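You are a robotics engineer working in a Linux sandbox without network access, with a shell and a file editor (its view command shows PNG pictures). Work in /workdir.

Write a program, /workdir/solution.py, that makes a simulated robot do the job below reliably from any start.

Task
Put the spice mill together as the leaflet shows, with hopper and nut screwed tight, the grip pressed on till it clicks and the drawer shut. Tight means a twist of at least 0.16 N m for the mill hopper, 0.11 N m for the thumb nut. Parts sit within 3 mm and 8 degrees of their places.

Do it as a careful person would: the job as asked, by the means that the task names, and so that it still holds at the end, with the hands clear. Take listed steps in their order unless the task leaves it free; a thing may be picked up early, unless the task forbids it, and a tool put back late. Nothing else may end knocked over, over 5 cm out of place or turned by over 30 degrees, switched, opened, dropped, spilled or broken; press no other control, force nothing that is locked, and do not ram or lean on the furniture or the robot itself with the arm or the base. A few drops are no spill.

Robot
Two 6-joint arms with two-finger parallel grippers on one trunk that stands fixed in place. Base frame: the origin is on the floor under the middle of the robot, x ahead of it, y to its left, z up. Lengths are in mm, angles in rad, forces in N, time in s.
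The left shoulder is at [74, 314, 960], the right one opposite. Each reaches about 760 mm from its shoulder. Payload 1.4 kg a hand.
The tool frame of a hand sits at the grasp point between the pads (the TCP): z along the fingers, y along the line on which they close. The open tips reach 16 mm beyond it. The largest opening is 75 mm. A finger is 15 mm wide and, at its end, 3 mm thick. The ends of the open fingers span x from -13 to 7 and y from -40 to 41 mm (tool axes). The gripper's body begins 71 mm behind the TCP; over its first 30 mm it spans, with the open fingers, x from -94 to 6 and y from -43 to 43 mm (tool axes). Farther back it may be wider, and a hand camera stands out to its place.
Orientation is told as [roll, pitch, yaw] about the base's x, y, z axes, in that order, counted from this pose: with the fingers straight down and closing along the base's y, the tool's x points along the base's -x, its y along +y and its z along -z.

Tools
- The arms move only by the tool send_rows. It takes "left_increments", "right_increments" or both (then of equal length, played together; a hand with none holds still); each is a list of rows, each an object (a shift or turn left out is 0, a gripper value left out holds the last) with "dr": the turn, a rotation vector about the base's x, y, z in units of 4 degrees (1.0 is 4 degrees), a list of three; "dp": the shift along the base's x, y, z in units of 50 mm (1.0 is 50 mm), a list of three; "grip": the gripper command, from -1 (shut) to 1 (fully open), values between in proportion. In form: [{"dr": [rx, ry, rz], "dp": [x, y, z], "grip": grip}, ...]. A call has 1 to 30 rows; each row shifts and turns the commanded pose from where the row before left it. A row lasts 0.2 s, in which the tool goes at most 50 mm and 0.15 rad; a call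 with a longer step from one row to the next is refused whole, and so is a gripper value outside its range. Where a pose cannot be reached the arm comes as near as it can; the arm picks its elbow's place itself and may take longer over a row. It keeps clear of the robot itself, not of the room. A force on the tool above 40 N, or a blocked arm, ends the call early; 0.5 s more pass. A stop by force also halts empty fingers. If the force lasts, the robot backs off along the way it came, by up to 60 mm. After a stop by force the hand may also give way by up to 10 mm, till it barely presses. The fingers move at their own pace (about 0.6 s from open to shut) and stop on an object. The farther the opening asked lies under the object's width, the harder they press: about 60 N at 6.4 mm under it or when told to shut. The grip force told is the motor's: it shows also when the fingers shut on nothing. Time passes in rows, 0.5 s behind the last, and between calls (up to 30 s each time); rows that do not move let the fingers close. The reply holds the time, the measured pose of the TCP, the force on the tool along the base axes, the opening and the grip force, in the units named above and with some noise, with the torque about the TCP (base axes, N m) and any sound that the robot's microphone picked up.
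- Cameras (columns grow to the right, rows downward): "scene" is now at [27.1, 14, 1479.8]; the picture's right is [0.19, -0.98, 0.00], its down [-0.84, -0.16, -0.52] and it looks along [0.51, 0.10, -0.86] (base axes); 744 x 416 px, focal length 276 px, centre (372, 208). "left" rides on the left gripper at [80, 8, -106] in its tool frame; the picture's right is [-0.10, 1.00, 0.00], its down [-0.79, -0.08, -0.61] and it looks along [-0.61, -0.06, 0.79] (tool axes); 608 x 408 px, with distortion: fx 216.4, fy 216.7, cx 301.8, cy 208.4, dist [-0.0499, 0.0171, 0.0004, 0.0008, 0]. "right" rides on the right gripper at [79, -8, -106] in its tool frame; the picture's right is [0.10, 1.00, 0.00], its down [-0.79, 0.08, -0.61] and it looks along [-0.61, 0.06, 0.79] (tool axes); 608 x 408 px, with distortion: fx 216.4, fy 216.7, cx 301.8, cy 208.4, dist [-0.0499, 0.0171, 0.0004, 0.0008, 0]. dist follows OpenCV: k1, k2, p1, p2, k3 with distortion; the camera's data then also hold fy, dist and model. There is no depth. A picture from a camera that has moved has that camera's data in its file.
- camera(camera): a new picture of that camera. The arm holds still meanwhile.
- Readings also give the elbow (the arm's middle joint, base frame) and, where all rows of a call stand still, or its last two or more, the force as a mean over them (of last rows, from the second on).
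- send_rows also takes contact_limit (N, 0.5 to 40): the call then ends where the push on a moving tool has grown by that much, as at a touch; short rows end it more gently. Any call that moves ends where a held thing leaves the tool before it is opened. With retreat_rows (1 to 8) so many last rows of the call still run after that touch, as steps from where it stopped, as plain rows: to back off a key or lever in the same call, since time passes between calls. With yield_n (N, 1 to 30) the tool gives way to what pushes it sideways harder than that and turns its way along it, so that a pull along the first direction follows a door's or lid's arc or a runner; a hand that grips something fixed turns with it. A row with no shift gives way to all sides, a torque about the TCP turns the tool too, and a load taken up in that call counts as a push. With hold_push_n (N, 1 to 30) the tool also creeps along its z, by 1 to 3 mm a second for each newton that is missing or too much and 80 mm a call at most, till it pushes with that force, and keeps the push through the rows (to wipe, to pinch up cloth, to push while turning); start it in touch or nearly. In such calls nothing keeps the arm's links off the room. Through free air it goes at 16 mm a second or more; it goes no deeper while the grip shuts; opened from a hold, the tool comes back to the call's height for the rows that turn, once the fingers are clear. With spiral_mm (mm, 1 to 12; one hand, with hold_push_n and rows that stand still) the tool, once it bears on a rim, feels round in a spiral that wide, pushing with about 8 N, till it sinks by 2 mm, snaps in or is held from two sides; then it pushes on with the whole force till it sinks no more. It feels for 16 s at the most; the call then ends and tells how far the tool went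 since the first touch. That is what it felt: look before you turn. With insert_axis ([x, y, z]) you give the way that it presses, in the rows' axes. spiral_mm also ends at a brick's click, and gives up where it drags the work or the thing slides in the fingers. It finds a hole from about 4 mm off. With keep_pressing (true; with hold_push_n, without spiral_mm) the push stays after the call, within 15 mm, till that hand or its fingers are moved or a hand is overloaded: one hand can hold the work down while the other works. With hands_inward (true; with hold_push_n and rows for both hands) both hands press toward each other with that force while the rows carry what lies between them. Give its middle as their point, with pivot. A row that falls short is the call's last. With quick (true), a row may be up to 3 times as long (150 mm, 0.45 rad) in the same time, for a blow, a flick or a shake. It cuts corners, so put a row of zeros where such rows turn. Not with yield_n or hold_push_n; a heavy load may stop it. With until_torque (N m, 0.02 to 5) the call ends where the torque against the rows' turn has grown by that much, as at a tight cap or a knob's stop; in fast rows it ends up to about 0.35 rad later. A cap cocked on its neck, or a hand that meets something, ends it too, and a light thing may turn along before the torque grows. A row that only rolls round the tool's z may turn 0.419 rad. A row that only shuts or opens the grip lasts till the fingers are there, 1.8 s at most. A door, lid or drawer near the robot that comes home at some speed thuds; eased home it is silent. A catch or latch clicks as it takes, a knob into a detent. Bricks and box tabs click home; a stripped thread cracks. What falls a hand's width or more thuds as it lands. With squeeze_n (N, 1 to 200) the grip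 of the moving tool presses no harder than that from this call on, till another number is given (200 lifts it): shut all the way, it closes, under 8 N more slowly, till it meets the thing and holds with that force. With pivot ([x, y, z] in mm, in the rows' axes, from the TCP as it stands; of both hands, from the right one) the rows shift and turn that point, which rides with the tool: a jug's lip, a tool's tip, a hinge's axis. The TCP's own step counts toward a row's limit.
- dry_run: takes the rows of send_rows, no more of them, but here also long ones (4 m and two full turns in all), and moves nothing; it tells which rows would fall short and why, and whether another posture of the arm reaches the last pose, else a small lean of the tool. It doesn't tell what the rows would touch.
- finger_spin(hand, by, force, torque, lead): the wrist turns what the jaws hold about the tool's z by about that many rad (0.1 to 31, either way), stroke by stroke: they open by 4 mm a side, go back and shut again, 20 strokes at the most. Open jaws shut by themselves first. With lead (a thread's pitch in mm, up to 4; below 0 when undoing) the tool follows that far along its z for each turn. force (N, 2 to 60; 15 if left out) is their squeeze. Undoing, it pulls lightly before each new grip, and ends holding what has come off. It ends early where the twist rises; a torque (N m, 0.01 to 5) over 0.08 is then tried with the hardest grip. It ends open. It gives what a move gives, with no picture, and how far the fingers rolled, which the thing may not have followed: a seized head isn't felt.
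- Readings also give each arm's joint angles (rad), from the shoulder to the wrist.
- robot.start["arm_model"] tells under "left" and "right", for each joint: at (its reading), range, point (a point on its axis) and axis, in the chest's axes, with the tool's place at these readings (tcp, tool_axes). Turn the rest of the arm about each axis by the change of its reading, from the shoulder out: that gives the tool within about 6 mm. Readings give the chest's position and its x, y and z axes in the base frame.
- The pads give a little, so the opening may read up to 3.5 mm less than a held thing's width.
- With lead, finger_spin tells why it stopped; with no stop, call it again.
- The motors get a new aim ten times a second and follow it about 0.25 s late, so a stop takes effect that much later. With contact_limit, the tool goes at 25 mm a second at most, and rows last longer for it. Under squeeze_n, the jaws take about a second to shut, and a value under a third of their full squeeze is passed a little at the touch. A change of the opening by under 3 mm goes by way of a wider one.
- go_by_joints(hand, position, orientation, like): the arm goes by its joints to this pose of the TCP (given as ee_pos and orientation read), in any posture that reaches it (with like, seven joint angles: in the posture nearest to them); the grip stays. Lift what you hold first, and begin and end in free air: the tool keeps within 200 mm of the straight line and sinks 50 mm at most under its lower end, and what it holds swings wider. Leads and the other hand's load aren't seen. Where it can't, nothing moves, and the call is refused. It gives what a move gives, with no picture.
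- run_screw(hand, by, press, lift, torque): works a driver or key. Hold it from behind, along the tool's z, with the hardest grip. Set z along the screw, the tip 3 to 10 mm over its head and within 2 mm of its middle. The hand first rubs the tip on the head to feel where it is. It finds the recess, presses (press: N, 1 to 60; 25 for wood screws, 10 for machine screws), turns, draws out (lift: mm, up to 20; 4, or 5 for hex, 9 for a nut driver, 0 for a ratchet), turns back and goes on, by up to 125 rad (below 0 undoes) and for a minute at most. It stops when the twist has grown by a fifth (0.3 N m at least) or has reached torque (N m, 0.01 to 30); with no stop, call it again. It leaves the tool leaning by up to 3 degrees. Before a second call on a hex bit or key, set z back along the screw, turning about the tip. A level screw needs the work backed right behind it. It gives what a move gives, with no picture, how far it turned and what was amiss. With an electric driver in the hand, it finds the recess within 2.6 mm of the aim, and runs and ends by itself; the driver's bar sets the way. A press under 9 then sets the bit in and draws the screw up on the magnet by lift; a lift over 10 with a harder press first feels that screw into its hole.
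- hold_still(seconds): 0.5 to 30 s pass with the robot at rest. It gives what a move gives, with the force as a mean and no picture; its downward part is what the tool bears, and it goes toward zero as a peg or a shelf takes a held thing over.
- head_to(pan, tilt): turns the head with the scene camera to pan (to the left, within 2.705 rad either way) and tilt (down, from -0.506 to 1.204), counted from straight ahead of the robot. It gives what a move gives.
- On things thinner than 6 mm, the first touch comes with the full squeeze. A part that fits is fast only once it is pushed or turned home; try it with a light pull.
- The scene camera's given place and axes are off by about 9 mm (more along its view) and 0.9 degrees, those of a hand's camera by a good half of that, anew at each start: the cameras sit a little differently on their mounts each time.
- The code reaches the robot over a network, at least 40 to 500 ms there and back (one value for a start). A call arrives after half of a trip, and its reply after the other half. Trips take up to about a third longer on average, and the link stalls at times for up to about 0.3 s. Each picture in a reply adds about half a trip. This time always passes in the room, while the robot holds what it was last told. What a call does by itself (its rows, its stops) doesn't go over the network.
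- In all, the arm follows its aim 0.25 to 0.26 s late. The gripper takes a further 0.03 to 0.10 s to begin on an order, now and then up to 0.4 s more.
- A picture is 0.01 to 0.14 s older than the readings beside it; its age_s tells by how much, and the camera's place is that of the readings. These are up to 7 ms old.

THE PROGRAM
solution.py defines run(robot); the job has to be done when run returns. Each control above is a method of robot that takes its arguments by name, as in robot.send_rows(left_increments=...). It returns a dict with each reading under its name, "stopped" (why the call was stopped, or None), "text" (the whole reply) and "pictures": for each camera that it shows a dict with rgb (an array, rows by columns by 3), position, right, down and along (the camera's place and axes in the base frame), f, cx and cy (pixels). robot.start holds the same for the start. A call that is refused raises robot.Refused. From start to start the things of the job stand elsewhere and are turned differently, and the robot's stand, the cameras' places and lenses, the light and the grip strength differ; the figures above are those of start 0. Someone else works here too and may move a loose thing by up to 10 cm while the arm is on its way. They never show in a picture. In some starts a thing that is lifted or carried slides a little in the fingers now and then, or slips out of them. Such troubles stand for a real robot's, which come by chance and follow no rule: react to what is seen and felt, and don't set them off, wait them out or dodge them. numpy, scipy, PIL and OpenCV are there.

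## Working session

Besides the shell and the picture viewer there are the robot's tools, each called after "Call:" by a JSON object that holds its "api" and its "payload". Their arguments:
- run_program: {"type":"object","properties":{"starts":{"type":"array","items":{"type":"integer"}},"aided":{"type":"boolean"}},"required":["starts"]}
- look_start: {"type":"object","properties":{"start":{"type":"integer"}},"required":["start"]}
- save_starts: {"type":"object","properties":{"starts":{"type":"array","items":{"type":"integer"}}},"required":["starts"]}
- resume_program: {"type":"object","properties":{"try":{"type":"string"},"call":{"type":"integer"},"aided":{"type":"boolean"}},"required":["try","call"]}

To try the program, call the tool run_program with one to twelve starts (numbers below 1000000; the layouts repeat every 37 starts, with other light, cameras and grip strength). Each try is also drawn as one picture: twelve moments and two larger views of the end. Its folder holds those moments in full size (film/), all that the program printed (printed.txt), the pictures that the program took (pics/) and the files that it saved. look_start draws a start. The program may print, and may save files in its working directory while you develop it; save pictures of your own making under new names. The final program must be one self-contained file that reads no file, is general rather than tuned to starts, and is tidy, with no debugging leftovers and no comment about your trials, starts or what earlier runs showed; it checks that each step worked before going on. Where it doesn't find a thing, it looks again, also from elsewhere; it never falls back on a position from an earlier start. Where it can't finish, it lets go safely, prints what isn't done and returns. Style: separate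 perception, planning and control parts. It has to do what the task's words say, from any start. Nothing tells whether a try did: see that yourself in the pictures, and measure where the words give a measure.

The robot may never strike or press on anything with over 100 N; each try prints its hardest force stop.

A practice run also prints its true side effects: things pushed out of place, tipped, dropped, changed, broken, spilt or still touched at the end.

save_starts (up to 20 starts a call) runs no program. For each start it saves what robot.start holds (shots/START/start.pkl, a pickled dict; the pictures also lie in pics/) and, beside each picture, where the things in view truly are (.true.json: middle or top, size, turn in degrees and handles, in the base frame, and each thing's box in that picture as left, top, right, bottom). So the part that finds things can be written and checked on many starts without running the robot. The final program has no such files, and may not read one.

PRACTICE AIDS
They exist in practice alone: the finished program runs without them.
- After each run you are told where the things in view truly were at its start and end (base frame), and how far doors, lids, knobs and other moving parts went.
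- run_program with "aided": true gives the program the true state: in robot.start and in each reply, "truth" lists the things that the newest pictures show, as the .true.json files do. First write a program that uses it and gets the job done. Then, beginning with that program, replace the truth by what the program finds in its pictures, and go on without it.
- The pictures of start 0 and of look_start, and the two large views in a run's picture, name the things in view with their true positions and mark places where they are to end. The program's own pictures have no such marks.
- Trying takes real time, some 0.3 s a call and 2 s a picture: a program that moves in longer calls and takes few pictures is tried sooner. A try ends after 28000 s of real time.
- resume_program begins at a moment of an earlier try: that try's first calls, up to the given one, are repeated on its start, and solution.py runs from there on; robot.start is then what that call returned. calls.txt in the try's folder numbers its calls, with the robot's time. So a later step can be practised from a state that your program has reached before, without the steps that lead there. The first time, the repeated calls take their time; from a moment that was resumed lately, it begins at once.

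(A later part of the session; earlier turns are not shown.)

Call:
{"api": "run_program", "payload": {"starts": [37,39,43,44,46,47,48,51,54,60,62,68], "aided": true}}

```text
start 37: the program ran to its end; ended at 116 s after 53 calls; force stops 0; side effects: none; picture: runs/025_start37/film.png
truly, at the start (base frame, mm): spice mill case middle [469.0, 102.0, 796.0], turned -90.0 degrees; spice drawer middle [375.0, -104.0, 774.0], turned 106.0 degrees; ring burr middle [568.0, 323.0, 764.0], turned 32.0 degrees; burr spindle middle [514.0, 262.0, 814.0], turned -90.0 degrees; hopper cover middle [573.0, 419.0, 762.0], turned 40.0 degrees; thrust collar middle [273.0, 277.0, 757.0], turned -122.0 degrees; mill crank middle [427.0, -213.0, 766.0], turned 162.0 degrees; mill hopper middle [397.0, 443.0, 772.0], turned -97.0 degrees; thumb nut middle [500.0, -77.0, 762.0], turned 115.0 degrees; crank grip middle [585.0, -146.0, 771.0], turned -167.0 degrees
truly, at the end (base frame, mm): spice mill case middle [469.0, 102.0, 796.0], turned -90.0 degrees; spice drawer middle [375.0, -104.0, 774.0], turned 106.0 degrees; ring burr middle [568.0, 323.0, 764.0], turned 32.0 degrees; burr spindle middle [514.0, 262.0, 814.0], turned -90.0 degrees; hopper cover middle [573.0, 419.0, 762.0], turned 40.0 degrees; thrust collar middle [273.0, 277.0, 757.0], turned -122.0 degrees; mill crank middle [427.0, -213.0, 766.0], turned 162.0 degrees; mill hopper middle [397.0, 443.0, 772.0], turned -97.0 degrees; thumb nut middle [500.0, -77.0, 762.0], turned 115.0 degrees; crank grip middle [585.0, -146.0, 771.0], turned -167.0 degrees
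snap 0 scene scene
left 305 [0.82 0.32 0.41 0.24 0.09 0.16 0.18]
snap 1 left case
snap 2 left case
snap 3 left case
snap 4 left case
snap 5 left case
snap 6 left ring burr
snap 7 left burr spindle
snap 8 left hopper cover
snap 9 left thrust collar
snap 10 left mill hopper
right 177 [0.74 0.43 0.56 0.3  0.11 0.15 0.22]
snap 11 right case
snap 12 right case
snap 13 right case
snap 14 right case
snap 15 right case
snap 16 right spice drawer
snap 17 right mill crank
snap 18 right thumb nut
snap 19 right crank grip

start 39: the program ran to its end; ended at 105 s after 53 calls; force stops 0; side effects: none; picture: runs/025_start39/film.png
truly, at the start (base frame, mm): spice mill case middle [511.0, -76.0, 796.0], turned -89.0 degrees; spice drawer middle [357.0, -409.0, 772.0], turned -40.0 degrees; ring burr middle [349.0, 216.0, 764.0], turned 104.0 degrees; burr spindle middle [554.0, 84.0, 814.0], turned -89.0 degrees; hopper cover middle [356.0, -29.0, 762.0], turned -137.0 degrees; thrust collar middle [471.0, 181.0, 757.0], turned 30.0 degrees; mill crank middle [576.0, -267.0, 766.0], turned 106.0 degrees; mill hopper middle [433.0, 104.0, 777.0], turned 144.0 degrees; thumb nut middle [343.0, -117.0, 762.0], turned -56.0 degrees; crank grip middle [464.0, -304.0, 771.0], turned -83.0 degrees; pastry board middle [466.0, -77.0, 753.0], turned -89.0 degrees
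truly, at the end (base frame, mm): spice mill case middle [511.0, -76.0, 796.0], turned -89.0 degrees; spice drawer middle [357.0, -409.0, 772.0], turned -40.0 degrees; ring burr middle [349.0, 216.0, 764.0], turned 104.0 degrees; burr spindle middle [554.0, 84.0, 814.0], turned -89.0 degrees; hopper cover middle [356.0, -29.0, 762.0], turned -137.0 degrees; thrust collar middle [471.0, 181.0, 757.0], turned 30.0 degrees; mill crank middle [576.0, -267.0, 766.0], turned 106.0 degrees; mill hopper middle [433.0, 104.0, 777.0], turned 144.0 degrees; thumb nut middle [343.0, -117.0, 762.0], turned -56.0 degrees; crank grip middle [464.0, -304.0, 771.0], turned -83.0 degrees
snap 0 scene scene
left 148 [0.73 0.46 0.61 0.32 0.11 0.15 0.23]
snap 1 left case
snap 2 left case
snap 3 left case
snap 4 left case
snap 5 left case
snap 6 left ring burr
snap 7 left burr spindle
snap 8 left hopper cover
snap 9 left thrust collar
snap 10 left mill hopper
right 253 [0.79 0.36 0.47 0.26 0.11 0.17 0.19]
snap 11 right case
snap 12 right case
snap 13 right case
snap 14 right case
snap 15 right case
snap 16 right spice drawer
snap 17 right mill crank
snap 18 right thumb nut
snap 19 right crank grip

start 43: the program ran to its end; ended at 104 s after 53 calls; force stops 0; side effects: none; picture: runs/025_start43/film.png
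truly, at the start (base frame, mm): spice mill case middle [505.0, 66.0, 796.0], turned -90.0 degrees; spice drawer middle [375.0, -84.0, 774.0], turned -90.0 degrees; ring burr middle [337.0, 370.0, 764.0], turned 163.0 degrees; burr spindle middle [550.0, 226.0, 814.0], turned -90.0 degrees; hopper cover middle [385.0, 172.0, 762.0], turned 27.0 degrees; thrust collar middle [492.0, 396.0, 752.0], turned -45.0 degrees; mill crank middle [525.0, -127.0, 766.0], turned -161.0 degrees; mill hopper middle [448.0, 239.0, 777.0], turned 149.0 degrees; thumb nut middle [381.0, -276.0, 750.0], turned 51.0 degrees; crank grip middle [506.0, -221.0, 771.0], turned -141.0 degrees; pastry board middle [460.0, 66.0, 753.0], turned -90.0 degrees
truly, at the end (base frame, mm): spice mill case middle [505.0, 66.0, 796.0], turned -90.0 degrees; spice drawer middle [375.0, -84.0, 774.0], turned -90.0 degrees; ring burr middle [337.0, 370.0, 764.0], turned 163.0 degrees; burr spindle middle [550.0, 226.0, 814.0], turned -90.0 degrees; hopper cover middle [385.0, 172.0, 762.0], turned 27.0 degrees; thrust collar middle [492.0, 396.0, 752.0], turned -45.0 degrees; mill crank middle [525.0, -127.0, 766.0], turned -161.0 degrees; mill hopper middle [448.0, 239.0, 777.0], turned 149.0 degrees; thumb nut middle [381.0, -276.0, 750.0], turned 51.0 degrees; crank grip middle [506.0, -221.0, 771.0], turned -141.0 degrees
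snap 0 scene scene
left 253 [0.79 0.36 0.47 0.26 0.11 0.17 0.19]
snap 1 left case
snap 2 left case
snap 3 left case
snap 4 left case
snap 5 left case
snap 6 left ring burr
snap 7 left burr spindle
snap 8 left hopper cover
snap 9 left thrust collar
snap 10 left mill hopper
right 176 [0.73 0.43 0.56 0.3  0.11 0.15 0.22]
snap 11 right case
snap 12 right case
snap 13 right case
snap 14 right case
snap 15 right case
snap 16 right spice drawer
snap 17 right mill crank
snap 18 right thumb nut
snap 19 right crank grip

start 44: the program ran to its end; ended at 103 s after 53 calls; force stops 0; side effects: none; picture: runs/025_start44/film.png
truly, at the start (base frame, mm): spice mill case middle [469.0, 31.0, 796.0], turned -90.0 degrees; spice drawer middle [507.0, -304.0, 772.0], turned 130.0 degrees; ring burr middle [292.0, 268.0, 764.0], turned -51.0 degrees; burr spindle middle [514.0, 191.0, 814.0], turned -90.0 degrees; hopper cover middle [464.0, 365.0, 758.0], turned 100.0 degrees; thrust collar middle [377.0, 358.0, 753.0], turned -28.0 degrees; mill crank middle [329.0, 96.0, 766.0], turned 54.0 degrees; mill hopper middle [366.0, 221.0, 777.0], turned 166.0 degrees; thumb nut middle [337.0, -301.0, 750.0], turned -35.0 degrees; crank grip middle [424.0, -167.0, 771.0], turned -19.0 degrees; pastry board middle [424.0, 31.0, 753.0], turned -90.0 degrees
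truly, at the end (base frame, mm): spice mill case middle [469.0, 31.0, 796.0], turned -90.0 degrees; spice drawer middle [507.0, -304.0, 772.0], turned 130.0 degrees; ring burr middle [292.0, 268.0, 764.0], turned -51.0 degrees; burr spindle middle [514.0, 191.0, 814.0], turned -90.0 degrees; hopper cover middle [464.0, 365.0, 758.0], turned 100.0 degrees; thrust collar middle [377.0, 358.0, 753.0], turned -28.0 degrees; mill crank middle [329.0, 96.0, 766.0], turned 54.0 degrees; mill hopper middle [366.0, 221.0, 777.0], turned 166.0 degrees; thumb nut middle [337.0, -301.0, 750.0], turned -35.0 degrees; crank grip middle [424.0, -167.0, 771.0], turned -19.0 degrees
snap 0 scene scene
left 276 [0.8  0.36 0.47 0.26 0.1  0.16 0.18]
snap 1 left case
snap 2 left case
snap 3 left case
snap 4 left case
snap 5 left case
snap 6 left ring burr
snap 7 left burr spindle
snap 8 left hopper cover
snap 9 left thrust collar
snap 10 left mill crank
snap 11 left mill hopper
right 222 [0.77 0.39 0.51 0.28 0.11 0.15 0.2 ]
snap 12 right case
snap 13 right case
snap 14 right case
snap 15 right case
snap 16 right case
snap 17 right spice drawer
snap 18 right thumb nut
snap 19 right crank grip

start 46: the program ran to its end; ended at 103 s after 53 calls; force stops 0; side effects: none; picture: runs/025_start46/film.png
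truly, at the start (base frame, mm): spice mill case middle [365.0, -126.0, 796.0], turned 42.0 degrees; spice drawer middle [474.0, -322.0, 774.0], turned 61.0 degrees; ring burr middle [423.0, 328.0, 760.0], turned 81.0 degrees; burr spindle middle [479.0, 156.0, 814.0], turned -90.0 degrees; hopper cover middle [501.0, 235.0, 762.0], turned 54.0 degrees; thrust collar middle [359.0, 177.0, 757.0], turned -147.0 degrees; mill crank middle [339.0, -362.0, 761.0], turned 92.0 degrees; mill hopper middle [299.0, 50.0, 777.0], turned -77.0 degrees; thumb nut middle [261.0, -214.0, 762.0], turned -96.0 degrees; crank grip middle [497.0, -185.0, 771.0], turned -121.0 degrees; pastry board middle [389.0, -4.0, 753.0], turned -90.0 degrees; mill leaflet middle [695.0, -20.0, 873.0], turned -90.0 degrees
truly, at the end (base frame, mm): spice mill case middle [365.0, -126.0, 796.0], turned 42.0 degrees; spice drawer middle [474.0, -322.0, 774.0], turned 61.0 degrees; ring burr middle [442.0, 374.0, 752.0], turned 80.0 degrees; burr spindle middle [479.0, 156.0, 814.0], turned -90.0 degrees; hopper cover middle [501.0, 235.0, 762.0], turned 54.0 degrees; thrust collar middle [359.0, 177.0, 757.0], turned -147.0 degrees; mill crank middle [339.0, -362.0, 761.0], turned 92.0 degrees; mill hopper middle [299.0, 50.0, 777.0], turned -77.0 degrees; thumb nut middle [261.0, -214.0, 762.0], turned -96.0 degrees; crank grip middle [497.0, -185.0, 771.0], turned -121.0 degrees
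snap 0 scene scene
left 167 [0.77 0.41 0.53 0.28 0.11 0.17 0.21]
snap 1 left case
snap 2 left case
snap 3 left case
snap 4 left case
snap 5 left case
snap 6 left ring burr
snap 7 left burr spindle
snap 8 left hopper cover
snap 9 left thrust collar
snap 10 left mill hopper
right 332 [0.9  0.23 0.25 0.17 0.1  0.18 0.15]
snap 11 right case
snap 12 right case
snap 13 right case
snap 14 right case
snap 15 right case
snap 16 right spice drawer
snap 17 right mill crank
snap 18 right thumb nut
snap 19 right crank grip

start 47: the program ran to its end; ended at 118 s after 53 calls; force stops 0; side effects: none; picture: runs/025_start47/film.png
truly, at the start (base frame, mm): spice mill case middle [469.0, -40.0, 796.0], turned -90.0 degrees; spice drawer middle [426.0, -224.0, 774.0], turned -113.0 degrees; ring burr middle [465.0, 217.0, 764.0], turned 14.0 degrees; burr spindle middle [514.0, 120.0, 814.0], turned -90.0 degrees; hopper cover middle [340.0, 78.0, 762.0], turned 177.0 degrees; thrust collar middle [399.0, 330.0, 746.0], turned -91.0 degrees; mill crank middle [538.0, -302.0, 766.0], turned 153.0 degrees; mill hopper middle [342.0, 248.0, 777.0], turned -132.0 degrees; thumb nut middle [403.0, -310.0, 762.0], turned 29.0 degrees; crank grip middle [396.0, -392.0, 752.0], turned -146.0 degrees; pastry board middle [424.0, -40.0, 753.0], turned -90.0 degrees
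truly, at the end (base frame, mm): spice mill case middle [469.0, -40.0, 796.0], turned -90.0 degrees; spice drawer middle [426.0, -224.0, 774.0], turned -113.0 degrees; ring burr middle [465.0, 217.0, 764.0], turned 14.0 degrees; burr spindle middle [514.0, 120.0, 814.0], turned -90.0 degrees; hopper cover middle [340.0, 78.0, 762.0], turned 177.0 degrees; thrust collar middle [399.0, 330.0, 746.0], turned -91.0 degrees; mill crank middle [538.0, -302.0, 766.0], turned 153.0 degrees; mill hopper middle [342.0, 248.0, 777.0], turned -132.0 degrees; thumb nut middle [403.0, -310.0, 762.0], turned 29.0 degrees; crank grip middle [396.0, -392.0, 752.0], turned -146.0 degrees
snap 0 scene scene
left 195 [0.76 0.37 0.48 0.28 0.1  0.15 0.23]
snap 1 left case
snap 2 left case
snap 3 left case
snap 4 left case
snap 5 left case
snap 6 left ring burr
snap 7 left burr spindle
snap 8 left hopper cover
snap 9 left thrust collar
snap 10 left mill hopper
right 289 [0.8  0.36 0.47 0.26 0.09 0.16 0.19]
snap 11 right case
snap 12 right case
snap 13 right case
snap 14 right case
snap 15 right case
snap 16 right spice drawer
snap 17 right mill crank
snap 18 right thumb nut
snap 19 right crank grip

start 48: the program ran to its end; ended at 121 s after 53 calls; force stops 0; side effects: none; picture: runs/025_start48/film.png
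truly, at the start (base frame, mm): spice mill case middle [417.0, 16.0, 796.0], turned 61.0 degrees; spice drawer middle [540.0, -194.0, 773.0], turned 148.0 degrees; ring burr middle [530.0, 363.0, 764.0], turned -113.0 degrees; burr spindle middle [548.0, 294.0, 814.0], turned -90.0 degrees; hopper cover middle [428.0, 240.0, 762.0], turned 163.0 degrees; thrust collar middle [360.0, 127.0, 757.0], turned 149.0 degrees; mill crank middle [625.0, -98.0, 766.0], turned -67.0 degrees; mill hopper middle [403.0, 449.0, 777.0], turned 138.0 degrees; thumb nut middle [401.0, -149.0, 762.0], turned 22.0 degrees; crank grip middle [318.0, -120.0, 771.0], turned 150.0 degrees; pastry board middle [458.0, 134.0, 753.0], turned -90.0 degrees
truly, at the end (base frame, mm): spice mill case middle [417.0, 16.0, 796.0], turned 61.0 degrees; spice drawer middle [540.0, -194.0, 773.0], turned 148.0 degrees; ring burr middle [530.0, 363.0, 764.0], turned -113.0 degrees; burr spindle middle [548.0, 294.0, 814.0], turned -90.0 degrees; hopper cover middle [428.0, 240.0, 762.0], turned 163.0 degrees; thrust collar middle [360.0, 127.0, 757.0], turned 149.0 degrees; mill crank middle [625.0, -98.0, 766.0], turned -67.0 degrees; mill hopper middle [403.0, 449.0, 777.0], turned 138.0 degrees; thumb nut middle [401.0, -149.0, 762.0], turned 22.0 degrees; crank grip middle [318.0, -120.0, 771.0], turned 150.0 degrees
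snap 0 scene scene
left 305 [0.81 0.35 0.44 0.25 0.09 0.15 0.18]
snap 1 left case
snap 2 left case
snap 3 left case
snap 4 left case
snap 5 left case
snap 6 left ring burr
snap 7 left burr spindle
snap 8 left hopper cover
snap 9 left thrust collar
snap 10 left mill hopper
right 282 [0.8  0.36 0.46 0.26 0.09 0.16 0.18]
snap 11 right case
snap 12 right case
snap 13 right case
snap 14 right case
snap 15 right case
snap 16 right spice drawer
snap 17 right mill crank
snap 18 right thumb nut
snap 19 right crank grip

start 51: the program ran to its end; ended at 100 s after 53 calls; force stops 0; side effects: none; picture: runs/025_start51/film.png
truly, at the start (base frame, mm): spice mill case middle [505.0, -4.0, 796.0], turned -90.0 degrees; spice drawer middle [357.0, -110.0, 774.0], turned 150.0 degrees; ring burr middle [329.0, 282.0, 764.0], turned 43.0 degrees; burr spindle middle [550.0, 156.0, 814.0], turned -90.0 degrees; hopper cover middle [476.0, 192.0, 762.0], turned -30.0 degrees; thrust collar middle [396.0, 330.0, 754.0], turned 179.0 degrees; mill crank middle [598.0, -264.0, 766.0], turned -116.0 degrees; mill hopper middle [530.0, 284.0, 777.0], turned -58.0 degrees; thumb nut middle [444.0, -223.0, 762.0], turned -49.0 degrees; crank grip middle [372.0, -413.0, 753.0], turned -154.0 degrees; pastry board middle [460.0, -4.0, 753.0], turned -90.0 degrees
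truly, at the end (base frame, mm): spice mill case middle [505.0, -4.0, 796.0], turned -90.0 degrees; spice drawer middle [357.0, -110.0, 774.0], turned 150.0 degrees; ring burr middle [329.0, 282.0, 764.0], turned 43.0 degrees; burr spindle middle [550.0, 156.0, 814.0], turned -90.0 degrees; hopper cover middle [476.0, 192.0, 762.0], turned -30.0 degrees; thrust collar middle [396.0, 330.0, 754.0], turned 179.0 degrees; mill crank middle [598.0, -264.0, 766.0], turned -116.0 degrees; mill hopper middle [530.0, 284.0, 777.0], turned -58.0 degrees; thumb nut middle [444.0, -223.0, 762.0], turned -49.0 degrees; crank grip middle [372.0, -413.0, 753.0], turned -154.0 degrees
snap 0 scene scene
left 209 [0.76 0.42 0.55 0.3  0.11 0.15 0.21]
snap 1 left case
snap 2 left case
snap 3 left case
snap 4 left case
snap 5 left case
snap 6 left ring burr
snap 7 left burr spindle
snap 8 left hopper cover
snap 9 left thrust collar
snap 10 left mill hopper
right 212 [0.76 0.37 0.49 0.28 0.1  0.15 0.23]
snap 11 right case
snap 12 right case
snap 13 right case
snap 14 right case
snap 15 right case
snap 16 right spice drawer
snap 17 right mill crank
snap 18 right thumb nut
snap 19 right crank grip

start 54: the program ran to its end; ended at 114 s after 53 calls; force stops 0; side effects: none; picture: runs/025_start54/film.png
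truly, at the start (base frame, mm): spice mill case middle [438.0, 207.0, 796.0], turned -90.0 degrees; spice drawer middle [316.0, 59.0, 774.0], turned -173.0 degrees; ring burr middle [522.0, 475.0, 764.0], turned 151.0 degrees; burr spindle middle [483.0, 367.0, 814.0], turned -90.0 degrees; hopper cover middle [276.0, 446.0, 762.0], turned -92.0 degrees; thrust collar middle [261.0, 139.0, 757.0], turned 38.0 degrees; mill crank middle [527.0, 26.0, 766.0], turned 125.0 degrees; mill hopper middle [390.0, 520.0, 777.0], turned -135.0 degrees; thumb nut middle [458.0, -149.0, 750.0], turned 5.0 degrees; crank grip middle [292.0, 256.0, 771.0], turned -63.0 degrees; pastry board middle [393.0, 207.0, 753.0], turned -90.0 degrees; mill leaflet middle [703.0, 227.0, 873.0], turned -89.0 degrees
truly, at the end (base frame, mm): spice mill case middle [438.0, 207.0, 796.0], turned -90.0 degrees; spice drawer middle [316.0, 59.0, 774.0], turned -173.0 degrees; ring burr middle [522.0, 475.0, 764.0], turned 151.0 degrees; burr spindle middle [483.0, 367.0, 814.0], turned -90.0 degrees; hopper cover middle [276.0, 446.0, 762.0], turned -92.0 degrees; thrust collar middle [261.0, 139.0, 757.0], turned 38.0 degrees; mill crank middle [527.0, 26.0, 766.0], turned 125.0 degrees; mill hopper middle [390.0, 520.0, 777.0], turned -135.0 degrees; thumb nut middle [458.0, -149.0, 750.0], turned 5.0 degrees; crank grip middle [292.0, 256.0, 771.0], turned -63.0 degrees; pastry board middle [393.0, 207.0, 753.0], turned -90.0 degrees
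snap 0 scene scene
left 349 [0.87 0.26 0.3  0.19 0.09 0.16 0.17]
snap 1 left case
snap 2 left case
snap 3 left case
snap 4 left case
snap 5 left case
snap 6 left ring burr
snap 7 left burr spindle
snap 8 left hopper cover
snap 9 left mill hopper
snap 10 left crank grip
right 84 [0.7  0.45 0.6  0.32 0.12 0.18 0.24]
snap 11 right case
snap 12 right case
snap 13 right case
snap 14 right case
snap 15 right case
snap 16 right spice drawer
snap 17 right thrust collar
snap 18 right mill crank
snap 19 right thumb nut

start 60: the program ran to its end; ended at 113 s after 53 calls; force stops 0; side effects: none; picture: runs/025_start60/film.png
truly, at the start (base frame, mm): spice mill case middle [469.0, 173.0, 796.0], turned -90.0 degrees; spice drawer middle [346.0, -51.0, 774.0], turned 14.0 degrees; ring burr middle [434.0, 437.0, 764.0], turned -110.0 degrees; burr spindle middle [514.0, 333.0, 814.0], turned -90.0 degrees; hopper cover middle [586.0, 479.0, 762.0], turned -119.0 degrees; thrust collar middle [286.0, 278.0, 757.0], turned -17.0 degrees; mill crank middle [533.0, -137.0, 766.0], turned 136.0 degrees; mill hopper middle [301.0, 483.0, 777.0], turned 64.0 degrees; thumb nut middle [432.0, -172.0, 751.0], turned -179.0 degrees; crank grip middle [327.0, -169.0, 759.0], turned -10.0 degrees; pastry board middle [424.0, 173.0, 753.0], turned -90.0 degrees
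truly, at the end (base frame, mm): spice mill case middle [469.0, 173.0, 796.0], turned -90.0 degrees; spice drawer middle [346.0, -51.0, 774.0], turned 14.0 degrees; ring burr middle [434.0, 437.0, 764.0], turned -110.0 degrees; burr spindle middle [514.0, 333.0, 814.0], turned -90.0 degrees; hopper cover middle [586.0, 479.0, 762.0], turned -119.0 degrees; thrust collar middle [286.0, 278.0, 757.0], turned -17.0 degrees; mill crank middle [533.0, -137.0, 766.0], turned 136.0 degrees; mill hopper middle [301.0, 483.0, 777.0], turned 64.0 degrees; thumb nut middle [432.0, -172.0, 751.0], turned -179.0 degrees; crank grip middle [327.0, -169.0, 759.0], turned -10.0 degrees
snap 0 scene scene
left 335 [0.84 0.3  0.37 0.22 0.09 0.16 0.17]
snap 1 left case
snap 2 left case
snap 3 left case
snap 4 left case
snap 5 left case
snap 6 left ring burr
snap 7 left burr spindle
snap 8 left hopper cover
snap 9 left thrust collar
snap 10 left mill hopper
right 100 [0.7  0.43 0.56 0.31 0.11 0.16 0.23]
snap 11 right case
snap 12 right case
snap 13 right case
snap 14 right case
snap 15 right case
snap 16 right spice drawer
snap 17 right mill crank
snap 18 right thumb nut
snap 19 right crank grip

start 62: the program ran to its end; ended at 100 s after 53 calls; force stops 0; side effects: none; picture: runs/025_start62/film.png
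truly, at the start (base frame, mm): spice mill case middle [575.0, -4.0, 796.0], turned -90.0 degrees; spice drawer middle [694.0, -252.0, 774.0], turned 52.0 degrees; ring burr middle [535.0, 247.0, 764.0], turned 78.0 degrees; burr spindle middle [620.0, 156.0, 814.0], turned -90.0 degrees; hopper cover middle [425.0, 175.0, 762.0], turned -72.0 degrees; thrust collar middle [379.0, -25.0, 757.0], turned 63.0 degrees; mill crank middle [433.0, -340.0, 757.0], turned 180.0 degrees; mill hopper middle [576.0, 328.0, 774.0], turned -139.0 degrees; thumb nut middle [385.0, -234.0, 762.0], turned 65.0 degrees; crank grip middle [530.0, -303.0, 771.0], turned -170.0 degrees; pastry board middle [530.0, -4.0, 753.0], turned -90.0 degrees
truly, at the end (base frame, mm): spice mill case middle [575.0, -4.0, 796.0], turned -90.0 degrees; spice drawer middle [694.0, -252.0, 774.0], turned 52.0 degrees; ring burr middle [535.0, 247.0, 764.0], turned 78.0 degrees; burr spindle middle [620.0, 156.0, 814.0], turned -90.0 degrees; hopper cover middle [425.0, 175.0, 762.0], turned -72.0 degrees; thrust collar middle [379.0, -25.0, 757.0], turned 63.0 degrees; mill crank middle [433.0, -340.0, 757.0], turned 180.0 degrees; mill hopper middle [576.0, 328.0, 774.0], turned -139.0 degrees; thumb nut middle [385.0, -234.0, 762.0], turned 65.0 degrees; crank grip middle [530.0, -303.0, 771.0], turned -170.0 degrees
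snap 0 scene scene
left 152 [0.72 0.46 0.6  0.32 0.11 0.15 0.23]
snap 1 left case
snap 2 left case
snap 3 left case
snap 4 left case
snap 5 left case
snap 6 left ring burr
snap 7 left burr spindle
snap 8 left hopper cover
snap 9 left mill hopper
right 158 [0.72 0.46 0.61 0.32 0.11 0.15 0.23]
snap 10 right case
snap 11 right case
snap 12 right case
snap 13 right case
snap 14 right case
snap 15 right spice drawer
snap 16 right thrust collar
snap 17 right mill crank
snap 18 right thumb nut
snap 19 right crank grip

start 68: the program ran to its end; ended at 104 s after 53 calls; force stops 0; side effects: none; picture: runs/025_start68/film.png
truly, at the start (base frame, mm): spice mill case middle [505.0, 137.0, 796.0], turned -90.0 degrees; spice drawer middle [558.0, -65.0, 774.0], turned -165.0 degrees; ring burr middle [552.0, 487.0, 752.0], turned 16.0 degrees; burr spindle middle [550.0, 297.0, 814.0], turned -90.0 degrees; hopper cover middle [394.0, 292.0, 762.0], turned -18.0 degrees; thrust collar middle [383.0, 471.0, 754.0], turned -178.0 degrees; mill crank middle [350.0, -195.0, 763.0], turned 144.0 degrees; mill hopper middle [472.0, 414.0, 777.0], turned -134.0 degrees; thumb nut middle [422.0, -211.0, 751.0], turned -33.0 degrees; crank grip middle [522.0, -165.0, 771.0], turned -24.0 degrees; pastry board middle [460.0, 137.0, 753.0], turned -90.0 degrees
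truly, at the end (base frame, mm): spice mill case middle [505.0, 137.0, 796.0], turned -90.0 degrees; spice drawer middle [558.0, -65.0, 774.0], turned -165.0 degrees; ring burr middle [552.0, 487.0, 752.0], turned 16.0 degrees; burr spindle middle [550.0, 297.0, 814.0], turned -90.0 degrees; hopper cover middle [394.0, 292.0, 762.0], turned -18.0 degrees; thrust collar middle [383.0, 471.0, 754.0], turned -178.0 degrees; mill crank middle [350.0, -195.0, 763.0], turned 144.0 degrees; mill hopper middle [472.0, 414.0, 777.0], turned -134.0 degrees; thumb nut middle [422.0, -211.0, 751.0], turned -33.0 degrees; crank grip middle [522.0, -165.0, 771.0], turned -24.0 degrees
snap 0 scene scene
left 280 [0.81 0.35 0.45 0.25 0.09 0.17 0.18]
snap 1 left case
snap 2 left case
snap 3 left case
snap 4 left case
snap 5 left case
snap 6 left ring burr
snap 7 left burr spindle
snap 8 left hopper cover
snap 9 left thrust collar
snap 10 left mill hopper
right 86 [0.7  0.43 0.56 0.31 0.11 0.16 0.23]
snap 11 right case
snap 12 right case
snap 13 right case
snap 14 right case
snap 15 right case
snap 16 right spice drawer
snap 17 right mill crank
snap 18 right thumb nut
snap 19 right crank grip
```

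```bash
cd /workdir; python3 dev/sv.py v/a.png 3 1.3 150,110,440,210 $(for s in 37 39 43 44 46 47 48 51 54 60 62 68; do echo 025_start$s:0; done); python3 dev/sv.py v/b.png 5 0.6 full 025_start46:1-19 025_start47:19
```

```text
(no output)
```

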